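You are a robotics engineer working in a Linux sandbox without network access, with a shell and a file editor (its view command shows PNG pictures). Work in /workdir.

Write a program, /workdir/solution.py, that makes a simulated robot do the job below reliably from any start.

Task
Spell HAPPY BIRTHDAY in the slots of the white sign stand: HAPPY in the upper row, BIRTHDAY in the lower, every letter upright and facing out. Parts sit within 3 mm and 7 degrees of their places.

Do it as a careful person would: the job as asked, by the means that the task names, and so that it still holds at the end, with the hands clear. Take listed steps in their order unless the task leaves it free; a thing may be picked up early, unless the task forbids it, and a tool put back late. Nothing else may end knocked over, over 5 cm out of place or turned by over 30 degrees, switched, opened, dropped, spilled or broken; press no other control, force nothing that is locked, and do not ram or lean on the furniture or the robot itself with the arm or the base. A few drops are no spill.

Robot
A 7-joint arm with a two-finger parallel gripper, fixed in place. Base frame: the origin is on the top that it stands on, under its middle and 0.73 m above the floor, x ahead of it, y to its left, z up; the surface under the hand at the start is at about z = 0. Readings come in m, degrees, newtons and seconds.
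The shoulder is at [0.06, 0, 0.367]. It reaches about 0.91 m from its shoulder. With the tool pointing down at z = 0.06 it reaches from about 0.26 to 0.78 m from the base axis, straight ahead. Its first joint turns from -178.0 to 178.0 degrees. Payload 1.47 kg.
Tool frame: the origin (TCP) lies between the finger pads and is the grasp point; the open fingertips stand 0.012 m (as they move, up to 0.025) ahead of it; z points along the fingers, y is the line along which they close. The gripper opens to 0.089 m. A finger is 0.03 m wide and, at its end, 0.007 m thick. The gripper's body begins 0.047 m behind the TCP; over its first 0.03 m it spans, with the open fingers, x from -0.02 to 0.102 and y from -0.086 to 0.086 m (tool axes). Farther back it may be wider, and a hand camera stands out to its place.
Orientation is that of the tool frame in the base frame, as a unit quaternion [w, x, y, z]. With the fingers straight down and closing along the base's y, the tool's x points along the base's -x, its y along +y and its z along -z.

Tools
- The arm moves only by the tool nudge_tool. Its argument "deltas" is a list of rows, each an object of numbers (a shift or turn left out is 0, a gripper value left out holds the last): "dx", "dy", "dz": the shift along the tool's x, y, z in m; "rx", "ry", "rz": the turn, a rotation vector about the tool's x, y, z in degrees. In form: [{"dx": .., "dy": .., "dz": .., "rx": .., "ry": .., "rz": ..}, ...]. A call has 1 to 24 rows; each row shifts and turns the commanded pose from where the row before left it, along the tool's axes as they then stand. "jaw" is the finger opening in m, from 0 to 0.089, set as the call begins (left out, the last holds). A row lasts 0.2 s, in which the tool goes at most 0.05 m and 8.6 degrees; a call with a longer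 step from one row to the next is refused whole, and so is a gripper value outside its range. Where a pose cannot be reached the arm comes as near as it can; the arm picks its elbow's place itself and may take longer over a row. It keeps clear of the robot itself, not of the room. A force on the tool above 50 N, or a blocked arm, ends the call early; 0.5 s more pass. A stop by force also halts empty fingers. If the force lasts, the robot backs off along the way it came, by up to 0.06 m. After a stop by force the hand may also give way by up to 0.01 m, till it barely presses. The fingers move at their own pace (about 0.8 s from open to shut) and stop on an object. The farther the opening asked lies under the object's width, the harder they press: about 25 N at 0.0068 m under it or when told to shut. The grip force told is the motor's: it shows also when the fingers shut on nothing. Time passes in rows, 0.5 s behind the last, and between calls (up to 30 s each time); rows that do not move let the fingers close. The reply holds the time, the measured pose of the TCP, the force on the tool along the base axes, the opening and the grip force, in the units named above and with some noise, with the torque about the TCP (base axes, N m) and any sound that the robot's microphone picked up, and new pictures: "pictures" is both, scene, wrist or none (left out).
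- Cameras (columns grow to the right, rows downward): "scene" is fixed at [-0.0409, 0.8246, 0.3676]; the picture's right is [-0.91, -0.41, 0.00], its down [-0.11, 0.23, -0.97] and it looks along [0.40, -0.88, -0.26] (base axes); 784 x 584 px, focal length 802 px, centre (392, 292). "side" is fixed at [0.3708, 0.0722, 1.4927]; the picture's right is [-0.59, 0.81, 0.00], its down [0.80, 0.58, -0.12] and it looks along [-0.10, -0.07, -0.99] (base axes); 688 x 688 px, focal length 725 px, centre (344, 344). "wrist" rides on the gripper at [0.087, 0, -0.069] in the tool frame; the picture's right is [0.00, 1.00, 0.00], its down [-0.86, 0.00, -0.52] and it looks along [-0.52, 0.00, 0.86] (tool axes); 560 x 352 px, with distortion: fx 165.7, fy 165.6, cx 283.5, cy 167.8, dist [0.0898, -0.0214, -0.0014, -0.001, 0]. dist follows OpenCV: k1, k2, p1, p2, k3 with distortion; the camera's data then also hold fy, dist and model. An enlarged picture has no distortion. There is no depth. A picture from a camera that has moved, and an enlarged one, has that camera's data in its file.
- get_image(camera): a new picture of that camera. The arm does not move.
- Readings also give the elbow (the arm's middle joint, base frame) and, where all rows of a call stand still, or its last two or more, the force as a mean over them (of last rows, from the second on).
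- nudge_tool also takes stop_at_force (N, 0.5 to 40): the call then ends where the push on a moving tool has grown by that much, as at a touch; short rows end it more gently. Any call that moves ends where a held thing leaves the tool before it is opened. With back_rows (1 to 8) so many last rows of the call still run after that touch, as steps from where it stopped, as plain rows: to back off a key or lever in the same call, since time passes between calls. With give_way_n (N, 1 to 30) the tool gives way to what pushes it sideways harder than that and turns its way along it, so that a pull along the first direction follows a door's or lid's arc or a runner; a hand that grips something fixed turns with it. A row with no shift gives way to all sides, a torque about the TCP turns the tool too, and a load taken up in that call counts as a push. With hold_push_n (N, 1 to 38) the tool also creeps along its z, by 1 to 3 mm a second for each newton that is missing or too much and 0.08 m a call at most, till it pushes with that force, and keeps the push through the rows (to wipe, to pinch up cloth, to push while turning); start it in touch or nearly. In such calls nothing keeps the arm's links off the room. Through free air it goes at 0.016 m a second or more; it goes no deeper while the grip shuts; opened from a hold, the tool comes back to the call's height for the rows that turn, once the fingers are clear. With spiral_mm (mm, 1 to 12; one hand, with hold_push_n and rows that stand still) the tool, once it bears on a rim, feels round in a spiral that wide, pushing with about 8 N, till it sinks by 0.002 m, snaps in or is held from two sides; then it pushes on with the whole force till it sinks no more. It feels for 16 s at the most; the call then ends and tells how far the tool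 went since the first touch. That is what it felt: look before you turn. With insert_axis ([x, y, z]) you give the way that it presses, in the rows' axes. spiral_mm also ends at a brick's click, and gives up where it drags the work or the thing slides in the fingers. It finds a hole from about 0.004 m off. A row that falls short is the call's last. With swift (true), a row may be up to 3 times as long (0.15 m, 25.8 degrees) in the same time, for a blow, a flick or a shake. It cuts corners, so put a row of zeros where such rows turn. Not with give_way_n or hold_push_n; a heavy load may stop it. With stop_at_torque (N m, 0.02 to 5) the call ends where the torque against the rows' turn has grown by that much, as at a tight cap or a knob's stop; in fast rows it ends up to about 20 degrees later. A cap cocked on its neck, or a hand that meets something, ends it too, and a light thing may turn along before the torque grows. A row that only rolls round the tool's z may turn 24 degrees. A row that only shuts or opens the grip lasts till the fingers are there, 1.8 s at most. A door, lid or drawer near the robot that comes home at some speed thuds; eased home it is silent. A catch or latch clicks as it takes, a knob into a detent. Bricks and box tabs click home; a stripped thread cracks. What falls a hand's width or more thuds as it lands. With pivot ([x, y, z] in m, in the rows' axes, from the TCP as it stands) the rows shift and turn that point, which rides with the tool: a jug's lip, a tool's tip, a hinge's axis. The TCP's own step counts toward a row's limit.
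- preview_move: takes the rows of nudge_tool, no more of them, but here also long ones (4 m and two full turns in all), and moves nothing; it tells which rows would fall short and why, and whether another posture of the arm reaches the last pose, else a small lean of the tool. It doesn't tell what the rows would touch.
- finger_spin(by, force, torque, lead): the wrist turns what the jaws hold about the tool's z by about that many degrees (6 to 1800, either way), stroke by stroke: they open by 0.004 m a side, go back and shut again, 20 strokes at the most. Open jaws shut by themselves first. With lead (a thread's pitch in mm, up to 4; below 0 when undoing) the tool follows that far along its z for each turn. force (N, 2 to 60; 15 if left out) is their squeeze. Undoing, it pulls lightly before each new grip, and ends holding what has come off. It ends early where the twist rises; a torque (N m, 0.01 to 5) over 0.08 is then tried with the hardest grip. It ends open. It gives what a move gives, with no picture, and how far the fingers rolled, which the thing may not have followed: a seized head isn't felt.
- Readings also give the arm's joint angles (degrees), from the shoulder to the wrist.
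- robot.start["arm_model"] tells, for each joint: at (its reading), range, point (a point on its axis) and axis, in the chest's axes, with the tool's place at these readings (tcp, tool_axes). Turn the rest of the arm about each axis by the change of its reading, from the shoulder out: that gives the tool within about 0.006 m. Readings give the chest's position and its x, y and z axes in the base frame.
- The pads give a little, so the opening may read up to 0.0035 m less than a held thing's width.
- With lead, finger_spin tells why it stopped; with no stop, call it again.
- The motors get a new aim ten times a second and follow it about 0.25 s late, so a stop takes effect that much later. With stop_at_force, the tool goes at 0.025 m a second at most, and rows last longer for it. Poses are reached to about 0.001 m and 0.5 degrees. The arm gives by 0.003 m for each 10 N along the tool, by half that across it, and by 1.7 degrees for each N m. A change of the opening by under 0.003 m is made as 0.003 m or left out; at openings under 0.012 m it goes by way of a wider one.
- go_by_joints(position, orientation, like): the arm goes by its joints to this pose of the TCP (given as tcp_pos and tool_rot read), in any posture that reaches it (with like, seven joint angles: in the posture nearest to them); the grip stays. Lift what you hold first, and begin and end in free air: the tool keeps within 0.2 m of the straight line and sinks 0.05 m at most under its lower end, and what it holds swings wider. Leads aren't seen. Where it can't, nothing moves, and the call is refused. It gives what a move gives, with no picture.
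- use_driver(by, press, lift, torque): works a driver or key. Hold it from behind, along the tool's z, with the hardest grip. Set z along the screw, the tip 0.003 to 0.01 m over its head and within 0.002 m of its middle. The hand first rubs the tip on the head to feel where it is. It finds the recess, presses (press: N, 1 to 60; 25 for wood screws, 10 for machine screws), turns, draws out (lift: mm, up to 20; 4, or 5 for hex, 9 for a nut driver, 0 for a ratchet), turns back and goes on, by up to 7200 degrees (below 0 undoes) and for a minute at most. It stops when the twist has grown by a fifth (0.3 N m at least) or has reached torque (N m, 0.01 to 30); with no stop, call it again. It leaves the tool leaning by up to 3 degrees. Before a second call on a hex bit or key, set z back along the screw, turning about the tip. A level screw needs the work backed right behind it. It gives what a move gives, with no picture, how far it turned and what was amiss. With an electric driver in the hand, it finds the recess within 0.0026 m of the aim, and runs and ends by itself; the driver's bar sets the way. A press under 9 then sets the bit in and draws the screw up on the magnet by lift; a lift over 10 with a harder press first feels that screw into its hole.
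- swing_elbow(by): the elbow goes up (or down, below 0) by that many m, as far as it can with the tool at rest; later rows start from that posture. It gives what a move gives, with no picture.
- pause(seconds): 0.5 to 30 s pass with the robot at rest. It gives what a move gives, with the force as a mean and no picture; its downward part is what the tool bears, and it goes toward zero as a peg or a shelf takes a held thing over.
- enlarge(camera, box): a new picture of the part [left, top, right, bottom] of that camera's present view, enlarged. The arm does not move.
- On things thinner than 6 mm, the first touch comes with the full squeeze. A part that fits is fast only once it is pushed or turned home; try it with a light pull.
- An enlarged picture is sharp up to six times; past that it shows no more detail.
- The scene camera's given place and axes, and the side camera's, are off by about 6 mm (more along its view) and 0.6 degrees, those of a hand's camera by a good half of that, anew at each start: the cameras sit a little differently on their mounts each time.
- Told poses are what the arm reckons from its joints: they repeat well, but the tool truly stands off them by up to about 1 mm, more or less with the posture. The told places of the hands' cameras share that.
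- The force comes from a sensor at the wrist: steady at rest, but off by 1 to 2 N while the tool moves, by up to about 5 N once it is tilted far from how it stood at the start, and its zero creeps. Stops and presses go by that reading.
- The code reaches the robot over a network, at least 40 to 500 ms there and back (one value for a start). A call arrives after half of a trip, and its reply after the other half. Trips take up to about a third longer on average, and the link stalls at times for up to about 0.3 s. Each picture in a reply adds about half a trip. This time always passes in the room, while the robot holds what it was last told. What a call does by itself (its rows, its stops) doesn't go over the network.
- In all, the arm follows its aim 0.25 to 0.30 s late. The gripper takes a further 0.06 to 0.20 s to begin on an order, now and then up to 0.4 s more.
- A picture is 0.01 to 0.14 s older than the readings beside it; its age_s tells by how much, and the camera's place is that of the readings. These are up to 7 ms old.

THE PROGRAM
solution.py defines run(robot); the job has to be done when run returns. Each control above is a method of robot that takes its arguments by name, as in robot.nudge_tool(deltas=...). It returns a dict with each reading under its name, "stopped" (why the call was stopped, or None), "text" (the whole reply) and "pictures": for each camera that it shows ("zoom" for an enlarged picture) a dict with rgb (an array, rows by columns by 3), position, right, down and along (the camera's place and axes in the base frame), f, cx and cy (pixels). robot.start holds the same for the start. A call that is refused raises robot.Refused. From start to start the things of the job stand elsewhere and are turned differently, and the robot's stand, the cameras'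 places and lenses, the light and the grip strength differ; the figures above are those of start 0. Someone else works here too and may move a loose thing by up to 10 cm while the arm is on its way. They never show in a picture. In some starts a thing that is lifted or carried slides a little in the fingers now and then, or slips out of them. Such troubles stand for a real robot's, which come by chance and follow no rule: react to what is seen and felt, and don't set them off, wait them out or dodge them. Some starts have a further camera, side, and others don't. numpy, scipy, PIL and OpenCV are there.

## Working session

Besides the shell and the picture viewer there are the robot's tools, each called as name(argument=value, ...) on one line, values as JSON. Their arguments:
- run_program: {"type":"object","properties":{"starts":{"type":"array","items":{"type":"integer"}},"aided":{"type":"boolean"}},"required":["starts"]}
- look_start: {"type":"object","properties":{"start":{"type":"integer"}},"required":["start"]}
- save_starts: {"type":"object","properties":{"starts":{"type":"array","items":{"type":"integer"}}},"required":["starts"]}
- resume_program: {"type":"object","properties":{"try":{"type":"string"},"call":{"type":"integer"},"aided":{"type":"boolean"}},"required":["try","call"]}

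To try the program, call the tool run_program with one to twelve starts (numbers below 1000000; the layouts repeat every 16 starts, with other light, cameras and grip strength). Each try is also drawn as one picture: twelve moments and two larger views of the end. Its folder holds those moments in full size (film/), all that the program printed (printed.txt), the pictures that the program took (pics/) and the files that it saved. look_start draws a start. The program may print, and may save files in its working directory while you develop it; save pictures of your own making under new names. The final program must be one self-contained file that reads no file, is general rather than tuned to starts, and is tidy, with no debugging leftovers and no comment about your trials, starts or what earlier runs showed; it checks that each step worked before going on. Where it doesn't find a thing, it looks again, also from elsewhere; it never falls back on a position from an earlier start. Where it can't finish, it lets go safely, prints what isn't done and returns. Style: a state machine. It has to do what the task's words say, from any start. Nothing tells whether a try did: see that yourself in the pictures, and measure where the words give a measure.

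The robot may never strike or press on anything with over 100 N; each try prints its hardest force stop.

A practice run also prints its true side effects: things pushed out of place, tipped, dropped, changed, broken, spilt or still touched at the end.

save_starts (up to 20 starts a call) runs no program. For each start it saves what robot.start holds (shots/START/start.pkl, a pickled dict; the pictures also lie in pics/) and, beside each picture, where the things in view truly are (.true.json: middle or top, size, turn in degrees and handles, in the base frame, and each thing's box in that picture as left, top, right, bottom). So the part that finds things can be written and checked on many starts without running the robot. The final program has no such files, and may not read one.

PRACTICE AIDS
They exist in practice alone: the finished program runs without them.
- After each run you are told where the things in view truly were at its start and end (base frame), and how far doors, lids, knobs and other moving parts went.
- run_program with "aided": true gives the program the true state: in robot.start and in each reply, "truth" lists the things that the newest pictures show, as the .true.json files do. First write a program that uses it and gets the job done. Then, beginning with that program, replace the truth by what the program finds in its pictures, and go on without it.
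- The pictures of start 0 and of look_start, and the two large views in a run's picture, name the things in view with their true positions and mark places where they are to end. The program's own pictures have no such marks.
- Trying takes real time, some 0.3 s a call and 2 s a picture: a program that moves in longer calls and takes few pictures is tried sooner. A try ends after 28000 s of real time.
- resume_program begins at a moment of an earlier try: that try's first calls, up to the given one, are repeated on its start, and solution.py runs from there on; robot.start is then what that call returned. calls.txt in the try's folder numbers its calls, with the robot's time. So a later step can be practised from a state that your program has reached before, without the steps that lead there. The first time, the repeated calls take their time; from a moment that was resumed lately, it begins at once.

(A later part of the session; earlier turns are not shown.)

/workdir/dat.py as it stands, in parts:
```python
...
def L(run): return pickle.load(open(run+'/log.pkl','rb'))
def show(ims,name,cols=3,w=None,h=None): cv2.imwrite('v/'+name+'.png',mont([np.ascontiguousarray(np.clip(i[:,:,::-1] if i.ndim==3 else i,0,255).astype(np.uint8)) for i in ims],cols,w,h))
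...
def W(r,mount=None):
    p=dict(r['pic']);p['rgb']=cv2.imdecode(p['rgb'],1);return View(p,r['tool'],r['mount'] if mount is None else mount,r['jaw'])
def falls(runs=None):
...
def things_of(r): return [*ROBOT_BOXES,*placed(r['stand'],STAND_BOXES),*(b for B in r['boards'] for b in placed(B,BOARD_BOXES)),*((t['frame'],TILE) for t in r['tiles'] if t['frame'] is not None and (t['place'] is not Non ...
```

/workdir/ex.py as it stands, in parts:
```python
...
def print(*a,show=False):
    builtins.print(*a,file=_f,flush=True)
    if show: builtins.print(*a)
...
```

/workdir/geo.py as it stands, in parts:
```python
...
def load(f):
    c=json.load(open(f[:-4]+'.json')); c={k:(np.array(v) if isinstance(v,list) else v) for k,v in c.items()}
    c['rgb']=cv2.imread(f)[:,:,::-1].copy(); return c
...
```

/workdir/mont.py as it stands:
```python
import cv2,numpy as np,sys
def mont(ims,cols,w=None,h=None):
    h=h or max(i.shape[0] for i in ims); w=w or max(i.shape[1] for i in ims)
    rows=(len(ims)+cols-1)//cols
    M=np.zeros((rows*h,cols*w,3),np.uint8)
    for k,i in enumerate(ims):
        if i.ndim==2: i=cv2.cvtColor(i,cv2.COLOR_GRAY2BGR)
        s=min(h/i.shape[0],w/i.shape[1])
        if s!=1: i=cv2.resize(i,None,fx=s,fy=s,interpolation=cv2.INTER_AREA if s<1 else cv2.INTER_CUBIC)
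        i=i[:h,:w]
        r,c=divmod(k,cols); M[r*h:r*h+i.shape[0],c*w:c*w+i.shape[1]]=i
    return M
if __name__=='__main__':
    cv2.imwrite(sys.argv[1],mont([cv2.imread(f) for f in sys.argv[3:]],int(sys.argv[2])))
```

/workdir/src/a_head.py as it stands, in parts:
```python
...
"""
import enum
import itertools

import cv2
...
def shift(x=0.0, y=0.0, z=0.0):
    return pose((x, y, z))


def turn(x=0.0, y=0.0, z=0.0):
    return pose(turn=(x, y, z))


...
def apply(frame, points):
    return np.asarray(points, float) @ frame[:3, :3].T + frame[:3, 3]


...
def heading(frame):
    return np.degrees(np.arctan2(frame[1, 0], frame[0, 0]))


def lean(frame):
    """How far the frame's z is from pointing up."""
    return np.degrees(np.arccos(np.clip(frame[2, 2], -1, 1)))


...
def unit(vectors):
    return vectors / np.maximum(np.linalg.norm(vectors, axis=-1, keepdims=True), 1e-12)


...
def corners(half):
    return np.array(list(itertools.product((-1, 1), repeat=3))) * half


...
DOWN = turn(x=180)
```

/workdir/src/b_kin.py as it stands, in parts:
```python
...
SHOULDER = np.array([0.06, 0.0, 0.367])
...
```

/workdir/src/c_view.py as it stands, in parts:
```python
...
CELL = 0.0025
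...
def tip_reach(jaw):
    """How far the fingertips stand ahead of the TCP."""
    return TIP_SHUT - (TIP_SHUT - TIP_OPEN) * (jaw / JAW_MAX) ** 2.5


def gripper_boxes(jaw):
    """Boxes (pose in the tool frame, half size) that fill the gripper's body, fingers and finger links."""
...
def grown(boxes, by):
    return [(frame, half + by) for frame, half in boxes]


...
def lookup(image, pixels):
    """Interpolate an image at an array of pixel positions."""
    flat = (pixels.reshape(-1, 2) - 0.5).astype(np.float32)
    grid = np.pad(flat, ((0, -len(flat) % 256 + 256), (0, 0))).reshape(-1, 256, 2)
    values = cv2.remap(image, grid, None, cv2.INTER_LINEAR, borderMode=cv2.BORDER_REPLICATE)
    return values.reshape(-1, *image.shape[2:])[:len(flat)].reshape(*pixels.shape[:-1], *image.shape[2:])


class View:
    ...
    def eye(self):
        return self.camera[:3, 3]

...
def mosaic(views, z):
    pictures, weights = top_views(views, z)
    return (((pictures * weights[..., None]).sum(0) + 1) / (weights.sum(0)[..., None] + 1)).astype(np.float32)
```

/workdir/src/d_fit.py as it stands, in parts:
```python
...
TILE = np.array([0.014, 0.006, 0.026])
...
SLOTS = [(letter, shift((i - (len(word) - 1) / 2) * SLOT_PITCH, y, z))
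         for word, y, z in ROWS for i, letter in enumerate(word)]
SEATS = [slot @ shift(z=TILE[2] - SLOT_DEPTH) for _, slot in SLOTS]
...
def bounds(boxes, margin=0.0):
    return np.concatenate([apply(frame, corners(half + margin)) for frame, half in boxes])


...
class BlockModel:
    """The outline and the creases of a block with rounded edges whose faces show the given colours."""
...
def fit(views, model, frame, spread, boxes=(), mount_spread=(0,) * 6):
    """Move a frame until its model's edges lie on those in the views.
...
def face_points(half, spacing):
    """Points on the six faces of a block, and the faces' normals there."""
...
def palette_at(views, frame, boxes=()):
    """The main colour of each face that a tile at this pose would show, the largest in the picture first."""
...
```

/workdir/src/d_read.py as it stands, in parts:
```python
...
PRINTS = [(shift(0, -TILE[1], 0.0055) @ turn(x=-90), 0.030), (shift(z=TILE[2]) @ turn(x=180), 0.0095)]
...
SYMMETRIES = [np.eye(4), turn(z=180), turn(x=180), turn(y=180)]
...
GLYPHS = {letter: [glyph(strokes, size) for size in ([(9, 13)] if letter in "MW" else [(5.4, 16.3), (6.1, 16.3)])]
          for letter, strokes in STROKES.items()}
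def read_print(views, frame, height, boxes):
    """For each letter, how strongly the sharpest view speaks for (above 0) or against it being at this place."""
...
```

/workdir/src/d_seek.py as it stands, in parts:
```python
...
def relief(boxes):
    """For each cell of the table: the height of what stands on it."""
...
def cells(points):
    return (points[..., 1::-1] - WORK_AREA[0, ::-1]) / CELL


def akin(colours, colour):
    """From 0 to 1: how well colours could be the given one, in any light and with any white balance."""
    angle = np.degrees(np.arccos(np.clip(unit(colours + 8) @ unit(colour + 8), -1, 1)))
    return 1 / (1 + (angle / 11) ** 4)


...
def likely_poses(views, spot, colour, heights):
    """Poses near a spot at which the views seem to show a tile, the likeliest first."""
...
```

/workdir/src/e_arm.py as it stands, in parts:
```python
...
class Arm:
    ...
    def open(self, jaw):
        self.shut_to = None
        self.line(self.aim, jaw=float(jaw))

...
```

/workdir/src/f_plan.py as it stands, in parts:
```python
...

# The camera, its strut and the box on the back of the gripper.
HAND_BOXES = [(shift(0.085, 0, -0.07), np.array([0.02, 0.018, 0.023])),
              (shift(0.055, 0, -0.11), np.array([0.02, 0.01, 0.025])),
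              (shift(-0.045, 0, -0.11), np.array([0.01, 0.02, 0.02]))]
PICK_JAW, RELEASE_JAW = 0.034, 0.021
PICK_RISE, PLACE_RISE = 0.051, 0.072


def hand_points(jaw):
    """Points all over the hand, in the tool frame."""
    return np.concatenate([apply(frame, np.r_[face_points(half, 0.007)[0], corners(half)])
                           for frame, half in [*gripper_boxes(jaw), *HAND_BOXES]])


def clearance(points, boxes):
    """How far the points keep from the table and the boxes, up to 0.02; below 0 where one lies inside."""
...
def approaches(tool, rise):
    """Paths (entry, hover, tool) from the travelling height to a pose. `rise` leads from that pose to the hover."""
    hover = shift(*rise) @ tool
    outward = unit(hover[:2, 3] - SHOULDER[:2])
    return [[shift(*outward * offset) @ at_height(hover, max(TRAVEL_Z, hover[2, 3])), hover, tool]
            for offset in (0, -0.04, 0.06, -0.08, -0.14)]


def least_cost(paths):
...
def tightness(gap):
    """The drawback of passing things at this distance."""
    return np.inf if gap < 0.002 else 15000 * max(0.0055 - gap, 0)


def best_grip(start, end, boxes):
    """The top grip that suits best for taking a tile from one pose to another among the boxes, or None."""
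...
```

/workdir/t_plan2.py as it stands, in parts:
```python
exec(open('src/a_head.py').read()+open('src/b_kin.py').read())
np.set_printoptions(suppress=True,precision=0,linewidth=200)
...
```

View /workdir/v/mos.png

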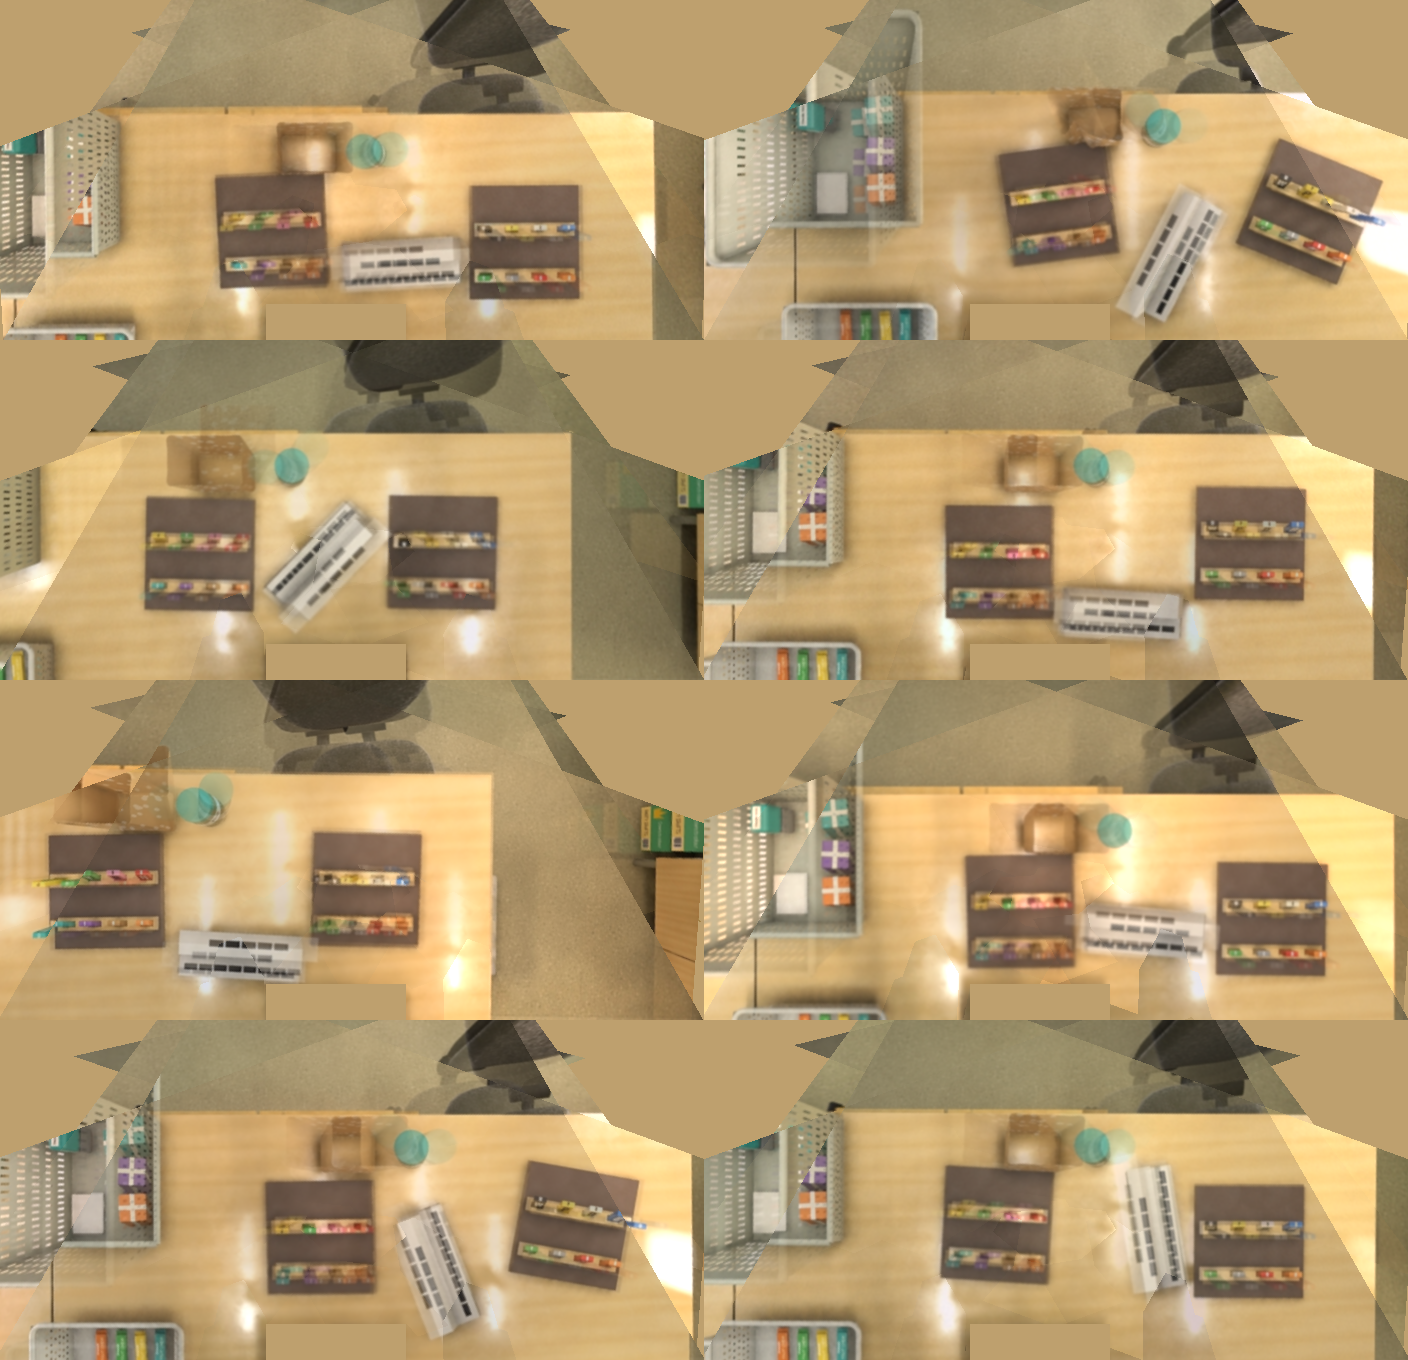

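```bash
cd /workdir && for r in 019_start15 015_start13; do echo $r; awk '/INSERT/{f=1} f&&/fit.*letter/{print; f=0}' runs/$r/log.txt | cut -c1-150; done; python3 - <<'E'
from dat import *
F=falls()
dice=np.random.default_rng(0);ims=[];out=[]
for i,f in enumerate(F):
    if i in(12,15): continue
    t=f['truth'];r=f['close'][0]
    views=[W(x) for x in f['close']]
    colour=np.median(f['tile']['palette'],axis=0);boxes=things_of(r)
    H=relief(boxes[2:]);spot=shift(*(t['centre']+dice.normal(0,.012,3)))
    s,p=likely_poses(views,spot,colour,H)[0]
    pal=palette_at(views,p,boxes)[:4]
    q,sup,_=fit(views,BlockModel(pal),p,[.002,.002,.002,4,4,4],grown(boxes,-.0005))
    letter=SLOTS[f['place']][0]
    sc=np.array([sum(read_print(views, q @ flip @ place, height, boxes) for place, height in PRINTS) for flip in SYMMETRIES])
    k=list(GLYPHS).index(letter);q=q@SYMMETRIES[sc[:,k].argmax()]
    print(i,letter,'%.2f %.2f'%(s,sup),sc[:,k],'best other %.2f'%np.delete(sc,k,1).max(),'tilt %.0f/%d'%(lean(q),t['tilt']),'yaw %.0f/%d'%(heading(q),t['yaw']),'x',q[:3,0],'z',q[:3,2])
    out.append((i,q))
pickle.dump(out,open('/tmp/fallposes.pkl','wb'))
E
```

```text
019_start15
    fit 17 letter 1 sup 1.00 moved [-2.   0.3 -1.   0.1 -1.5  0.1] vs truth [-1.5 -0.1 -1.2  0.2 -1.2 -0.1] 0
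    fit 21 letter 1 sup 0.92 moved [ 0.7  0.4 -0.2  0.2 -2.3 -0. ] vs truth [-0.3  0.1 -0.2  0.1 -2.3 -0.1] 1
    fit 25 letter 1 sup 1.00 moved [-0.1  0.3 -0.2  0.1 -2.   0.1] vs truth [-0.8 -0.4 -0.   0.  -2.  -0.5] 1
    fit 29 letter 1 sup 1.00 moved [-0.2  0.2  0.2  0.  -2.   0. ] vs truth [-0.5  0.5 -0.9 -0.1 -2.1 -0. ] 1
    fit 33 letter 1 sup 0.96 moved [ 0.5  0.3 -3.  -0.1  2.9  0.2] vs truth [ 0.3  0.3 -0.5  0.2  3.1 -0. ] 2
    fit 37 letter 1 sup 1.00 moved [-0.9  0.3 -1.3  0.1 -1.8  0.2] vs truth [-0.7  0.1 -0.4  0.1 -1.8 -0.2] 1
    fit 41 letter 1 sup 1.00 moved [-1.   0.2 -0.3  0.1 -1.   0. ] vs truth [-1.1 -0.1  0.   0.  -0.8 -0.4] 0
    fit 45 letter 1 sup 1.00 moved [-0.   0.2  0.3 -0.   0.5  0.1] vs truth [ 0.1  0.  -0.1 -0.1  0.6 -0.1] 0
    fit 49 letter 1 sup 1.00 moved [-1.9  0.2 -1.8  0.  -1.3  0.1] vs truth [-0.7  0.2 -0.8 -0.1 -1.2 -0.4] 0
    fit 57 letter 1 sup 0.96 moved [-0.3  0.4 -2.1  0.1 -1.9  0. ] vs truth [-0.2  0.4  0.3  0.1 -2.2 -0.3] 1
    fit 61 letter 1 sup 1.00 moved [-1.2  0.5 -1.1  0.3 -0.9  0.1] vs truth [-0.7  0.  -0.7  0.2 -0.8 -0.2] 0
    fit 65 letter 1 sup 1.00 moved [-0.3  0.4 -1.2 -0.1 -1.5 -0. ] vs truth [-0.2  1.2 -1.2 -0.2 -1.6 -0.1] 1
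015_start13
    fit 34 letter 1 sup 1.00 moved [-1.7  0.  -0.8  0.   1.3  0.1] vs truth [-0.5  0.1  1.   0.   1.3  0.5] 2
    fit 38 letter 1 sup 1.00 moved [-1.  -0.1 -0.9  0.   0.5 -0. ] vs truth [-0.2 -0.8 -0.7  0.1  0.4 -0.4] 2
    fit 44 letter 1 sup 1.00 moved [ 1.3 -0.1 -4.7  0.  -3.   0. ] vs truth [-0.1  0.   0.2  0.2 -3.   0.1] 3
    fit 48 letter 1 sup 1.00 moved [-0.2  0.1  0.9  0.   1.2  0.1] vs truth [-0.6 -0.2 -0.1  0.2  1.2 -0.4] 1
    fit 60 letter 1 sup 1.00 moved [-0.  -0.1  0.6  0.2  1.1  0.1] vs truth [-0.5 -0.5  0.2  0.4  1.2  0.5] 1
    fit 66 letter 1 sup 1.00 moved [-0.  -0.1 -0.5  0.1 -3.   0.2] vs truth [-1.3 -0.1 -0.5  0.1 -2.9  0.2] 2
    fit 79 letter 1 sup 0.84 moved [ 0.6 -0.1  0.1  0.3 -2.8  0.2] vs truth [-0.6  0.3 -0.3  0.3 -2.7  0.2] 2
    fit 87 letter 1 sup 1.00 moved [-0.  -0.1 -0.7 -0.2  1.5 -0. ] vs truth [-0.2 -0.6  0.6  0.   1.6  0.1] 1
    fit 91 letter 1 sup 1.00 moved [-0.2 -0.  -0.5  0.1  0.2  0. ] vs truth [-1.5 -0.2 -1.   0.2  0.3  0.1] 2
    fit 99 letter 1 sup 1.00 moved [-1.8 -0.1 -1.1 -0.3 -1.7 -0.1] vs truth [-0.5 -0.3 -0.  -0.3 -1.9  0.3] 1
    fit 107 letter 1 sup 1.00 moved [ 0.  -0.1 -0.8  0.1 -3.1  0.1] vs truth [-1.2 -0.2 -0.2 -0.1 -3.1  0.3] 2
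    fit 115 letter 1 sup 0.96 moved [-0.2 -0.2 -0.5  0.1 -2.4  0.1] vs truth [-0.6 -0.7  0.6 -0.2 -2.4  0.4] 1
0 B 0.89 0.98 [-0.26 -0.76 -0.39  0.13] best other 0.13 tilt 90/90 yaw -96/-96 x [-0.11 -0.99  0.01] z [-0.99  0.11 -0.  ]
1 I 0.45 1.00 [0.07 0.08 0.   0.  ] best other 0.05 tilt 92/90 yaw -81/-81 x [ 0.16 -0.99  0.  ] z [ 0.99  0.16 -0.03]
2 R 0.65 0.84 [-0.12 -0.57 -0.48  0.  ] best other 0.00 tilt 90/90 yaw -9/-9 x [ 0.99 -0.15  0.  ] z [-0.15 -0.99  0.  ]
3 T 0.79 0.87 [-0.13 -0.01  0.34  0.  ] best other 0.31 tilt 91/90 yaw 95/95 x [-0.08  0.87  0.49] z [-1.   -0.09 -0.01]
4 H 0.71 0.91 [ 0.12 -0.43 -0.6   0.  ] best other 0.11 tilt 73/73 yaw 20/20 x [ 0.89  0.33 -0.32] z [ 0.43 -0.85  0.3 ]
5 D 0.56 0.84 [-0.17 -0.68 -0.46  0.06] best other 0.07 tilt 90/90 yaw -28/-28 x [ 0.88 -0.47  0.01] z [-0.47 -0.88 -0.  ]
6 Y 0.72 0.89 [-0.53  0.59 -0.08 -0.43] best other 0.40 tilt 0/0 yaw -151/-152 x [-0.88 -0.48  0.  ] z [0. 0. 1.]
7 H 0.57 0.88 [ 0.1  -0.37 -0.72 -0.19] best other 0.09 tilt 90/90 yaw 172/172 x [-0.99  0.14 -0.  ] z [ 0.14  0.99 -0.  ]
8 A 0.53 0.86 [-0.14 -0.14  0.05 -0.  ] best other 0.04 tilt 90/90 yaw 109/175 x [-0.  0. -1.] z [-0.12 -0.99 -0.  ]
9 P 0.53 0.86 [ 0.05 -0.6  -0.8  -0.17] best other 0.03 tilt 90/90 yaw -5/-5 x [ 1.  -0.1 -0. ] z [-0.1 -1.  -0. ]
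10 P 0.64 0.76 [-0.09 -0.47 -0.55  0.03] best other 0.02 tilt 90/90 yaw -175/-175 x [-1.   -0.09  0.  ] z [-0.09  1.   -0.  ]
11 Y 0.76 0.91 [-0.46  0.   -0.14 -0.67] best other 0.00 tilt 99/99 yaw 67/67 x [0.34 0.79 0.51] z [ 0.94 -0.3  -0.16]
13 R 0.67 0.78 [-0.55 -0.12  0.3  -0.43] best other 0.27 tilt 90/90 yaw 111/98 x [-0.    0.01 -1.  ] z [-0.91 -0.42 -0.  ]
14 T 0.62 0.66 [ 0.36  0.   -0.5   0.12] best other 0.19 tilt 1/0 yaw 121/120 x [-0.52  0.86 -0.01] z [-0.02 -0.    1.  ]
16 D 0.51 0.78 [-0.09 -0.56 -0.47  0.02] best other 0.02 tilt 90/90 yaw -81/-81 x [ 0.16 -0.99 -0.  ] z [-0.99 -0.16  0.  ]
17 A 0.79 0.84 [-0.17 -0.67 -0.45  0.05] best other 0.03 tilt 89/90 yaw -173/-173 x [-0.99 -0.12  0.  ] z [-0.12  0.99  0.01]
18 H 0.53 0.68 [-0.13 -0.13 -0.05 -0.06] best other -0.03 tilt 90/90 yaw -15/-15 x [ 0.97 -0.25 -0.01] z [0.25 0.97 0.  ]
19 P 0.82 0.81 [ 0.29 -0.41 -0.66 -0.44] best other 0.21 tilt 111/111 yaw -178/-179 x [-0.36 -0.01 -0.93] z [ 0.92  0.16 -0.36]
20 Y 0.81 0.84 [ 0.   -0.09  0.39  0.  ] best other 0.24 tilt 90/90 yaw 116/115 x [-0.43  0.9  -0.  ] z [-0.9  -0.43  0.  ]
21 B 0.85 0.74 [-0.5   0.44 -0.18 -0.71] best other 0.39 tilt 91/90 yaw 132/175 x [-0.01  0.01  1.  ] z [ 0.04  1.   -0.01]
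22 I 0.73 0.73 [-0.11 -0.6  -0.43  0.07] best other 0.04 tilt 90/90 yaw 4/4 x [1.   0.07 0.01] z [ 0.07 -1.    0.01]
23 R 0.73 0.91 [ 0.   -0.55 -0.62 -0.12] best other 0.00 tilt 105/105 yaw 137/137 x [-0.7   0.66  0.26] z [ 0.61  0.75 -0.26]
24 T 0.73 0.84 [-0.19 -0.66 -0.47  0.  ] best other 0.00 tilt 104/104 yaw -15/-15 x [ 0.96 -0.26 -0.06] z [-0.27 -0.93 -0.24]
25 H 0.38 0.51 [-0.08 -0.59 -0.07 -0.12] best other 0.06 tilt 90/90 yaw 111/-69 x [-0.36  0.93  0.  ] z [-0.93 -0.36  0.  ]
26 D 0.54 0.86 [-0.35  0.56 -0.   -0.52] best other 0.53 tilt 0/0 yaw -123/-122 x [-0.54 -0.84  0.  ] z [-0.  0.  1.]
27 A 0.67 0.85 [-0.11 -0.62 -0.48  0.05] best other 0.02 tilt 90/90 yaw -113/-113 x [-0.39 -0.92  0.  ] z [-0.92  0.39 -0.  ]
28 Y 0.74 0.87 [-0.54  0.51 -0.24 -0.65] best other 0.36 tilt 90/90 yaw -138/-65 x [-0. -0.  1.] z [-0.42  0.91  0.  ]
29 H 0.66 0.93 [-0.18 -0.67 -0.4   0.09] best other 0.08 tilt 90/90 yaw -92/-91 x [-0.04 -1.    0.  ] z [-1.    0.04 -0.  ]
30 A 0.61 0.88 [ 0.    0.   -0.05 -0.54] best other 0.07 tilt 1/0 yaw 152/-28 x [-0.88  0.48  0.  ] z [-0.   -0.01  1.  ]
31 P 0.81 0.91 [-0.03  0.5  -0.41 -0.12] best other 0.35 tilt 90/90 yaw -163/-163 x [-0.96 -0.29 -0.01] z [ 0.29 -0.96  0.  ]
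32 P 0.71 0.93 [-0.3  -0.75 -0.44  0.  ] best other 0.00 tilt 112/112 yaw -161/-160 x [-0.95 -0.33  0.01] z [-0.3   0.87 -0.38]
33 Y 0.72 0.86 [-0.56  0.51 -0.13 -0.45] best other 0.32 tilt 4/4 yaw -124/-124 x [-0.56 -0.83 -0.06] z [ 0.01 -0.07  1.  ]
```

```bash
cd /workdir && cp -r src /tmp/src_bak1 && python3 - <<'E'
s=open('src/f_plan.py').read()
s=s.replace('''# The camera, its strut and the box on the back of the gripper.
HAND_BOXES = [(shift(0.085, 0, -0.07), np.array([0.02, 0.018, 0.023])),
              (shift(0.055, 0, -0.11), np.array([0.02, 0.01, 0.025])),
              (shift(-0.045, 0, -0.11), np.array([0.01, 0.02, 0.02]))]
PICK_JAW, RELEASE_JAW = 0.034, 0.021
PICK_RISE, PLACE_RISE = 0.051, 0.072


def hand_points(jaw):
    """Points all over the hand, in the tool frame."""
    return np.concatenate([apply(frame, np.r_[face_points(half, 0.007)[0], corners(half)])
                           for frame, half in [*gripper_boxes(jaw), *HAND_BOXES]])
''','''# The camera, its strut, the box on the back of the gripper and the flange.
HAND_BOXES = [(shift(0.085, 0, -0.07), np.array([0.02, 0.018, 0.023])),
              (shift(0.055, 0, -0.11), np.array([0.02, 0.01, 0.025])),
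              (shift(-0.045, 0, -0.11), np.array([0.01, 0.02, 0.02])),
              (shift(z=-0.21), np.array([0.04, 0.04, 0.056]))]
PICK_JAW, RELEASE_JAW, JAW_PLAY = 0.034, 0.021, 0.01
PICK_RISE, PLACE_RISE = 0.051, 0.072
CLUTTER_TOP = 0.125
# Places on a board's mat, and ways in which a tile may rest there, each with its drawback.
SPOTS = [shift(x, y, 0.009) for y in (-0.122, 0) for x in (0, -0.07, 0.07)]
RESTS = [(0, turn(z=yaw) @ shift(z=TILE[2])) for yaw in range(0, 360, 30)] + [
    (400, turn(z=yaw) @ shift(z=TILE[1 - roll // 90 % 2]) @ turn(x=90) @ turn(z=roll))
    for yaw in (90, 270) for roll in (0, 90, 180, 270)]


@functools.cache
def hand_points(jaw):
    """Points all over the hand, in the tool frame."""
    return np.concatenate([apply(frame, np.r_[face_points(half, max(0.007, half.min() / 3))[0], corners(half)])
                           for frame, half in [*gripper_boxes(jaw), *HAND_BOXES]])
''')
s+='''

def width_in(grip):
    """How wide a tile is between the fingers."""
    return round(2 * TILE @ np.abs(grip[:3, 1]), 3)


def pad_contact(grip):
    """The points of a finger's pad, 4 square millimetres each, that touch the tile."""
    pad = np.mgrid[-14:15:2, :1, -29:0:2].reshape(3, -1).T / 1000 + [0, 0, tip_reach(width_in(grip))]
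    points = apply(grip, pad)
    return points[(np.abs(points) < TILE).all(1)]


def free_grips(frame, boxes):
    """All the firm grips that a tile in this pose leaves room for: (drawback, tool pose in the tile's frame)."""
    grips = []
    for across, side, tilt, aside in itertools.product((np.eye(4), turn(z=90), turn(x=90)), (0, 180),
                                                       range(0, 360, 15), (0, 0.008, -0.008, 0.016, -0.016)):
        aim = across @ turn(z=side) @ DOWN @ turn(y=tilt) @ shift(aside)
        width = width_in(aim)
        for depth in np.arange(0.008, -0.025, -0.0015) if lean(frame @ aim @ DOWN) < 62 else ():
            grip = aim @ shift(z=depth - tip_reach(width))
            contact = pad_contact(grip)
            if len(contact) < 17:
                break
            gap = clearance(apply(frame @ grip, hand_points(width + JAW_PLAY)), boxes)
            if gap > 0.002 and clearance(apply(frame @ grip, hand_points(width)), boxes) > 0.0012:
                grips.append((2500 / len(contact) + 4000 * np.linalg.norm(contact.mean(0)), grip))
                break
    return grips


def crowding(tool, clutter):
    """The drawback of having the hand where unknown things may stand."""
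    points = apply(tool, hand_points(PICK_JAW))
    return 2 * lookup(clutter, cells(points[points[:, 2] < CLUTTER_TOP]) + 0.5).sum()


def best_rest(grip, boards, boxes, clutter, limit=1200):
    """Where best to put down a tile that is held by this grip: (cost, the tile's pose or None)."""
    options, points = [], hand_points(width_in(grip) + JAW_PLAY)
    for board, spot, (drawback, rest) in itertools.product(boards, SPOTS, RESTS):
        frame = board @ spot @ rest
        tool = frame @ grip
        if drawback < limit and lean(tool @ DOWN) < 62 and clearance(bounds([(frame, TILE / 2)]), boxes) > 0.002:
            outward = unit(frame[:2, 3] - SHOULDER[:2])
            drawback += 50 * outward @ (frame[:2, 2] - tool[:2, 2]) + 50 + crowding(tool, clutter)
            options.append((drawback + tightness(clearance(apply(tool, points), boxes) - 0.003), frame))
    best = None
    for cost, frame in sorted(options, key=first)[:12]:
        if cost + 40 < limit:
            cost += least_cost(approaches(frame @ grip, [0, 0, PICK_RISE])[:2])
            if cost < limit:
                limit, best = cost, frame
    return limit, best


def best_regrip(frame, boards, boxes, clutter):
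    """The grip that suits best for taking a tile and putting it down more upright, or None."""
    options = [(drawback + crowding(frame @ grip, clutter) + 400 * (lean(grip @ DOWN) > 62), grip)
               for drawback, grip in free_grips(frame, boxes)]
    best, lowest, tried = None, 1500, set()
    for cost, grip in sorted(options, key=first):
        kind = tuple(grip[:3, :3].round(2).flat)
        if cost + 100 < lowest and kind not in tried:
            tried.add(kind)
            cost += least_cost(approaches(frame @ grip, [0, 0, PICK_RISE])) - 400 * (lean(grip @ DOWN) > 62)
            rest_cost, rest = best_rest(grip, boards, boxes, clutter, lowest - cost)
            if rest is not None:
                best, lowest = grip, cost + rest_cost
    return best
'''
open('src/f_plan.py','w').write(s)
s=open('src/a_head.py').read().replace("import enum\n","import enum\nimport functools\n");open('src/a_head.py','w').write(s)
s=open('src/d_seek.py').read()
s=s.replace('''def akin(''','''def clutter_map(views, boxes):
    """1 for the cells that are darker than the table though no known thing stands near, else 0."""
    dark = (mosaic(views, 0.06)[..., 0] < 0.82) & (relief(grown(boxes, 0.025)) == 0)
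    return cv2.dilate(cv2.erode(dark.astype(np.float32), np.ones((9, 9))), np.ones((17, 17)))


def akin(''');open('src/d_seek.py','w').write(s)
E
python3 - <<'E'
from dat import *
ims=[]
for run in sorted(glob.glob('runs/019_*')+glob.glob('runs/020_*')+['runs/015_start13']):
    log=L(run)
    vs=[W(r,log[-1]['mount']) for r in log[:4]]
    r=[x for x in log if x['boards']][-1]
    m=np.clip(mosaic(vs,0.06)*[190,160,110],0,255);c=clutter_map(vs,things_of(r)[2:]);m[...,2]=np.where(c>0,255,m[...,2])
    ims.append(m[::-1,::-1])
show(ims,'mos',2,704,340)
E
```

```text
(no output)
```

View /workdir/v/mos.png

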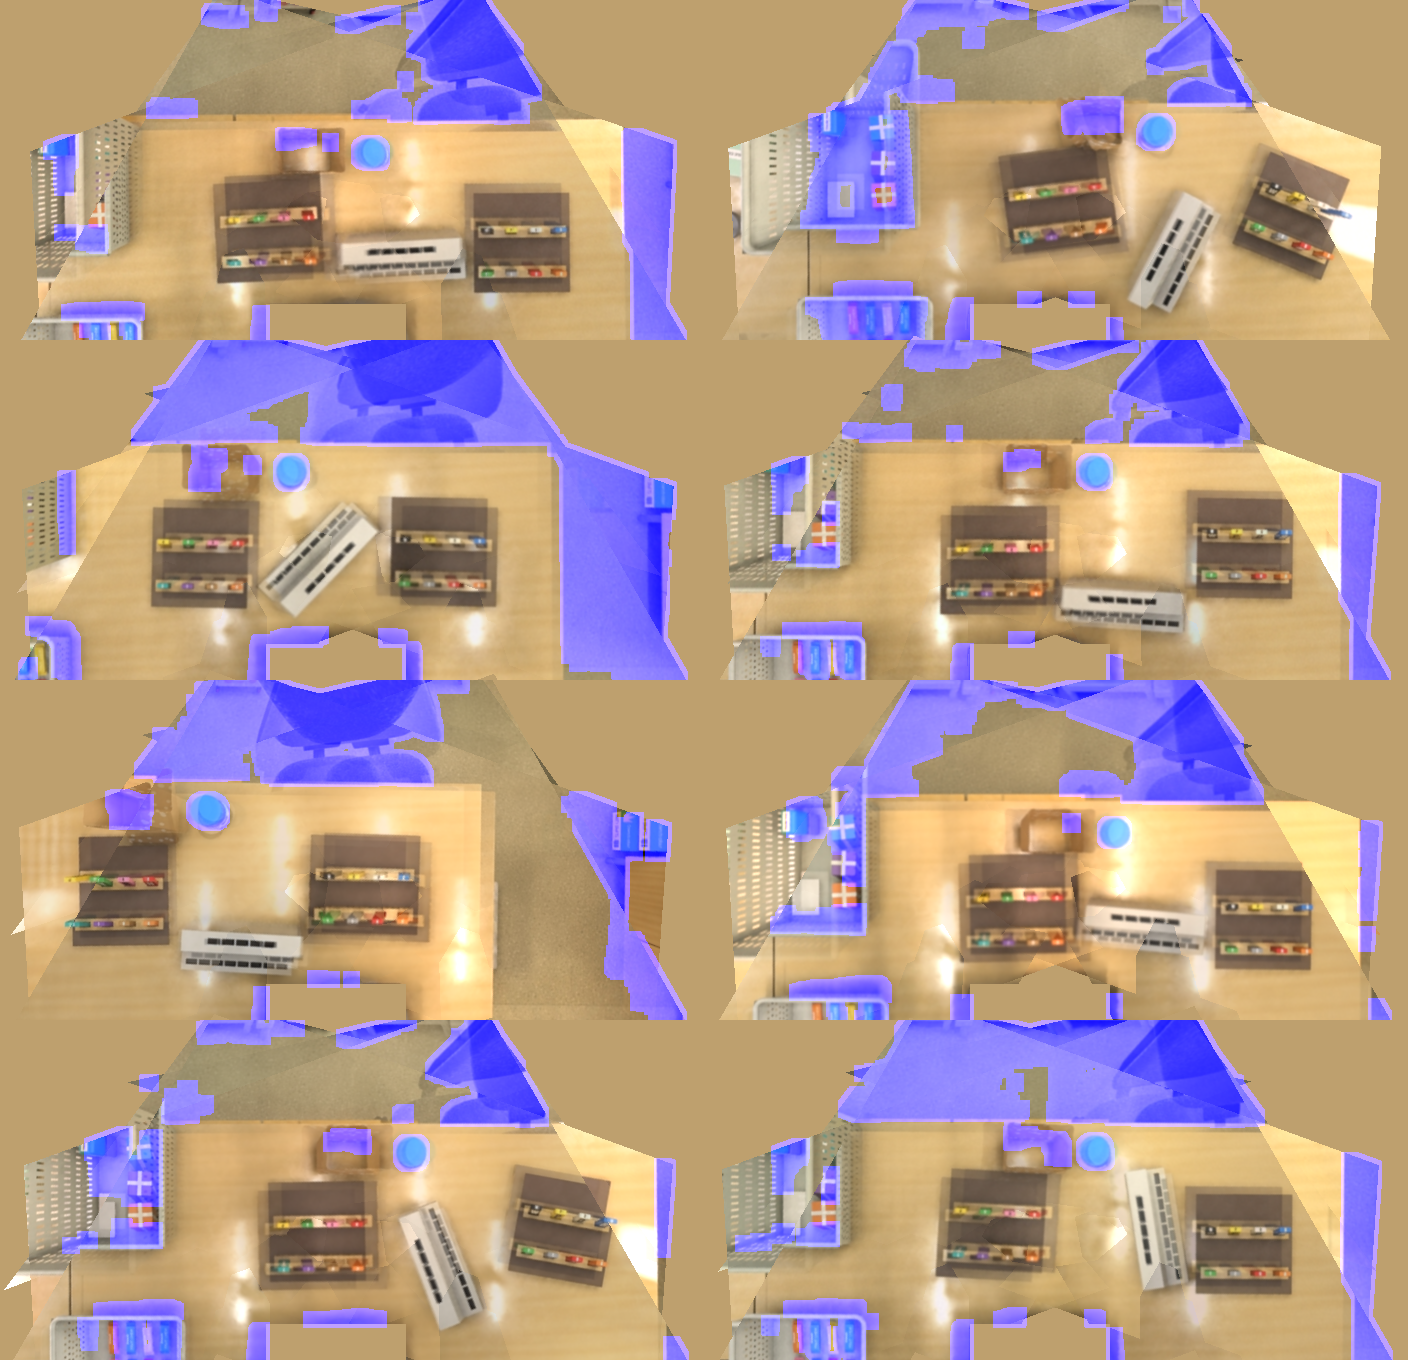

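```bash
cd /workdir && python3 - <<'E'
s=open('src/d_seek.py').read()
a=s.index('def clutter_map');b=s.index('def akin')
s=s[:a]+'''def clutter_map(views, boxes):
    """From 0 to 1 for each cell: how near it is to something darker than the table that is none of the boxes."""
    dark = (mosaic(views, 0.06).min(-1) < 0.83) & (relief(grown(boxes, 0.025)) == 0)
    dark = cv2.dilate(cv2.erode(dark.astype(np.float32), np.ones((9, 9))), np.ones((25, 25)))
    return cv2.GaussianBlur(dark, (0, 0), 0.015 / CELL)


'''+s[b:]
open('src/d_seek.py','w').write(s)
s=open('src/f_plan.py').read().replace("return 2 * lookup(clutter","return 0.5 * lookup(clutter");open('src/f_plan.py','w').write(s)
E
cat > /tmp/t22.py <<'E'
from dat import *
import multiprocessing as mp
F=falls();P=pickle.load(open('/tmp/fallposes.pkl','rb'))
def one(a):
    i,q=a;f=F[i];r=f['close'][0];boxes=things_of(r);boxes=[b for b in boxes if not any(b[0] is t['frame'] and not len(t['palette']) for t in r['tiles'])]
    cl=clutter_map([W(x,r['mount']) for x in f['first']],boxes);seat=r['stand']@SEATS[f['place']];out='%d %s lean %.0f '%(i,q[:3,3],lean(q));t0=time.time()
    for step in range(4):
        if lean(q)<30:
            g=best_grip(q,seat,boxes)
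            if g is not None: return out+' -> done %.0fs'%(time.time()-t0)
        g=best_regrip(q,r['boards'],boxes,cl)
        if g is None: return out+' NO GRIP %.0fs'%(time.time()-t0)
        c,n=best_rest(g,r['boards'],boxes,cl)
        out+='| w%.0f tilt %.0f pad %d -> tilt %.0f lean %.0f at %s cost %.0f '%(width_in(g)*1000,lean(q@g@DOWN),4*len(pad_contact(g)),lean(n@g@DOWN),lean(n),n[:2,3],c);q=n
    return out+' LOOP'
P+= [(i,q@turn(x=180)) for i,q in P if lean(q)<30]
with mp.Pool(6) as p:
    for o in p.map(one,P,1): print(o)
E
nproc; OMP_NUM_THREADS=1 OPENBLAS_NUM_THREADS=1 python3 - < /tmp/t22.py
```

```text
2
0 [ 0.27 -0.31  0.07] lean 90 | w28 tilt 30 pad 256 -> tilt 60 lean 0 at [ 0.4  -0.61] cost 57  -> done 8s
1 [ 0.14 -0.08  0.01] lean 92  NO GRIP 4s
2 [ 0.3  -0.04  0.02] lean 90 | w28 tilt 15 pad 92 -> tilt 15 lean 90 at [0.42 0.02] cost 525 | w28 tilt 60 pad 100 -> tilt 30 lean 0 at [ 0.4  -0.61] cost 49  -> done 15s
3 [ 0.16 -0.1   0.01] lean 91  NO GRIP 5s
4 [ 0.24 -0.4   0.02] lean 73  NO GRIP 5s
5 [ 0.28 -0.52  0.02] lean 90 | w28 tilt 1 pad 180 -> tilt 0 lean 90 at [ 0.4  -0.61] cost 443 | w28 tilt 30 pad 112 -> tilt 60 lean 0 at [ 0.4  -0.61] cost 91  -> done 11s
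6 [ 0.23 -0.45  0.05] lean 0  -> done 0s
7 [ 0.25 -0.12  0.03] lean 90 | w52 tilt 0 pad 208 -> tilt 0 lean 90 at [ 0.28 -0.61] cost 446 | w28 tilt 30 pad 112 -> tilt 60 lean 0 at [0.42 0.09] cost 90  -> done 17s
8 [ 0.27 -0.11  0.04] lean 90 | w52 tilt 0 pad 252 -> tilt 0 lean 90 at [ 0.28 -0.61] cost 416 | w12 tilt 30 pad 636 -> tilt 60 lean 0 at [0.42 0.09] cost 60  -> done 11s
9 [ 0.34 -0.21  0.01] lean 90 | w52 tilt 15 pad 96 -> tilt 15 lean 90 at [ 0.28 -0.61] cost 442 | w28 tilt 30 pad 112 -> tilt 60 lean 0 at [ 0.4  -0.61] cost 71  -> done 10s
10 [ 0.46 -0.11  0.01] lean 90 | w28 tilt 30 pad 112 -> tilt 60 lean 0 at [ 0.4  -0.61] cost 71  -> done 5s
11 [ 0.24 -0.05  0.02] lean 99 | w52 tilt 45 pad 144 -> tilt 15 lean 90 at [ 0.28 -0.61] cost 417 | w12 tilt 30 pad 636 -> tilt 60 lean 0 at [ 0.4  -0.61] cost 35  -> done 14s
13 [ 0.18 -0.31  0.04] lean 90 | w12 tilt 60 pad 576 -> tilt 30 lean 0 at [0.45 0.01] cost 79  -> done 8s
14 [ 0.28 -0.2   0.09] lean 1  -> done 0s
16 [ 0.15 -0.39  0.01] lean 90 | w28 tilt 30 pad 112 -> tilt 60 lean 0 at [ 0.47 -0.63] cost 104  -> done 7s
17 [ 0.38 -0.49  0.01] lean 89 | w52 tilt 1 pad 168 -> tilt 0 lean 90 at [ 0.35 -0.61] cost 452 | w28 tilt 30 pad 112 -> tilt 60 lean 0 at [ 0.35 -0.61] cost 89  -> done 12s
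18 [ 0.14 -0.13  0.01] lean 90  NO GRIP 4s
19 [ 0.41 -0.01  0.03] lean 111 | w12 tilt 21 pad 660 -> tilt 0 lean 90 at [ 0.35 -0.61] cost 446 | w12 tilt 30 pad 636 -> tilt 60 lean 0 at [ 0.37 -0.48] cost 21  -> done 10s
20 [0.34 0.07 0.01] lean 90 | w28 tilt 15 pad 112 -> tilt 15 lean 90 at [ 0.35 -0.61] cost 455 | w28 tilt 30 pad 112 -> tilt 60 lean 0 at [0.45 0.08] cost 78  -> done 13s
21 [ 0.32 -0.54  0.02] lean 91 | w12 tilt 31 pad 272 -> tilt 60 lean 0 at [ 0.44 -0.55] cost 70  -> done 7s
22 [ 0.28 -0.07  0.01] lean 90  NO GRIP 17s
23 [ 0.3  -0.07  0.02] lean 105  NO GRIP 14s
24 [0.34 0.   0.01] lean 104 | w52 tilt 14 pad 156 -> tilt 0 lean 90 at [ 0.32 -0.55] cost 425 | w28 tilt 15 pad 76 -> tilt 15 lean 90 at [ 0.44 -0.55] cost 473  NO GRIP 22s
25 [0.49 0.04 0.01] lean 90 | w28 tilt 30 pad 88 -> tilt 60 lean 0 at [0.48 0.07] cost 59  -> done 6s
26 [ 0.36 -0.5   0.04] lean 0  -> done 0s
27 [ 0.26 -0.02  0.01] lean 90  NO GRIP 21s
28 [ 0.54 -0.36  0.01] lean 90 | w12 tilt 30 pad 388 -> tilt 30 lean 90 at [ 0.44 -0.55] cost 410 | w12 tilt 60 pad 576 -> tilt 30 lean 0 at [ 0.44 -0.48] cost 61  -> done 13s
29 [ 0.27 -0.53  0.03] lean 90 | w28 tilt 60 pad 116 -> tilt 30 lean 0 at [0.48 0.14] cost 64  -> done 6s
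30 [ 0.33 -0.25  0.09] lean 1  -> done 0s
31 [0.42 0.05 0.02] lean 90 | w28 tilt 30 pad 112 -> tilt 60 lean 0 at [0.48 0.07] cost 76  -> done 7s
32 [ 0.39 -0.33  0.02] lean 112  NO GRIP 4s
33 [ 0.37 -0.28  0.05] lean 4  -> done 0s
6 [ 0.23 -0.45  0.05] lean 180 | w12 tilt 60 pad 548 -> tilt 30 lean 90 at [ 0.28 -0.54] cost 488 | w12 tilt 30 pad 316 -> tilt 60 lean 0 at [ 0.4  -0.47] cost 77  -> done 13s
14 [ 0.28 -0.2   0.09] lean 179  NO GRIP 8s
26 [ 0.36 -0.5   0.04] lean 180 | w12 tilt 60 pad 96 -> tilt 30 lean 90 at [ 0.32 -0.48] cost 435 | w12 tilt 30 pad 316 -> tilt 60 lean 0 at [0.48 0.07] cost 63  -> done 11s
30 [ 0.33 -0.25  0.09] lean 179 | w12 tilt 60 pad 548 -> tilt 30 lean 90 at [ 0.32 -0.48] cost 489 | w12 tilt 30 pad 316 -> tilt 60 lean 0 at [0.48 0.07] cost 63  -> done 10s
33 [ 0.37 -0.28  0.05] lean 176 | w12 tilt 57 pad 224 -> tilt 30 lean 90 at [ 0.32 -0.48] cost 451 | w12 tilt 30 pad 316 -> tilt 60 lean 0 at [0.48 0.07] cost 63  -> done 9s
```

```bash
cd /workdir && python3 - <<'E'
from dat import *
F=falls();P=dict(pickle.load(open('/tmp/fallposes.pkl','rb')))
ims=[]
for i in (1,3,18,4,32,22,23,27):
    f=F[i];q=P[i];r=f['close'][0];boxes=things_of(r);boxes=[b for b in boxes if not any(b[0] is t['frame'] and not len(t['palette']) for t in r['tiles'])]
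    G=free_grips(q,boxes);print(i,len(G),sorted({(int(width_in(g)*1000),int(lean(q@g@DOWN))) for d,g in G}))
    ims+=[W(x).image for x in f['close'][:2]]
show(ims,'ng',4,400,250)
E
```

```text
1 0 []
3 0 []
18 0 []
4 0 []
32 21 [(28, 7), (28, 22), (28, 37)]
22 78 [(28, 0), (28, 14), (28, 15), (28, 29), (28, 30), (28, 44), (28, 45), (52, 0), (52, 14), (52, 15), (52, 29), (52, 30), (52, 44), (52, 59)]
23 97 [(28, 15), (28, 20), (28, 21), (28, 32), (28, 33), (28, 46), (28, 47), (28, 61), (52, 15), (52, 20), (52, 21), (52, 32), (52, 33), (52, 46), (52, 47), (52, 61)]
27 82 [(28, 0), (28, 14), (28, 15), (28, 29), (28, 30), (28, 44), (28, 59), (52, 0), (52, 14), (52, 15), (52, 29), (52, 30), (52, 44), (52, 45), (52, 59)]
```

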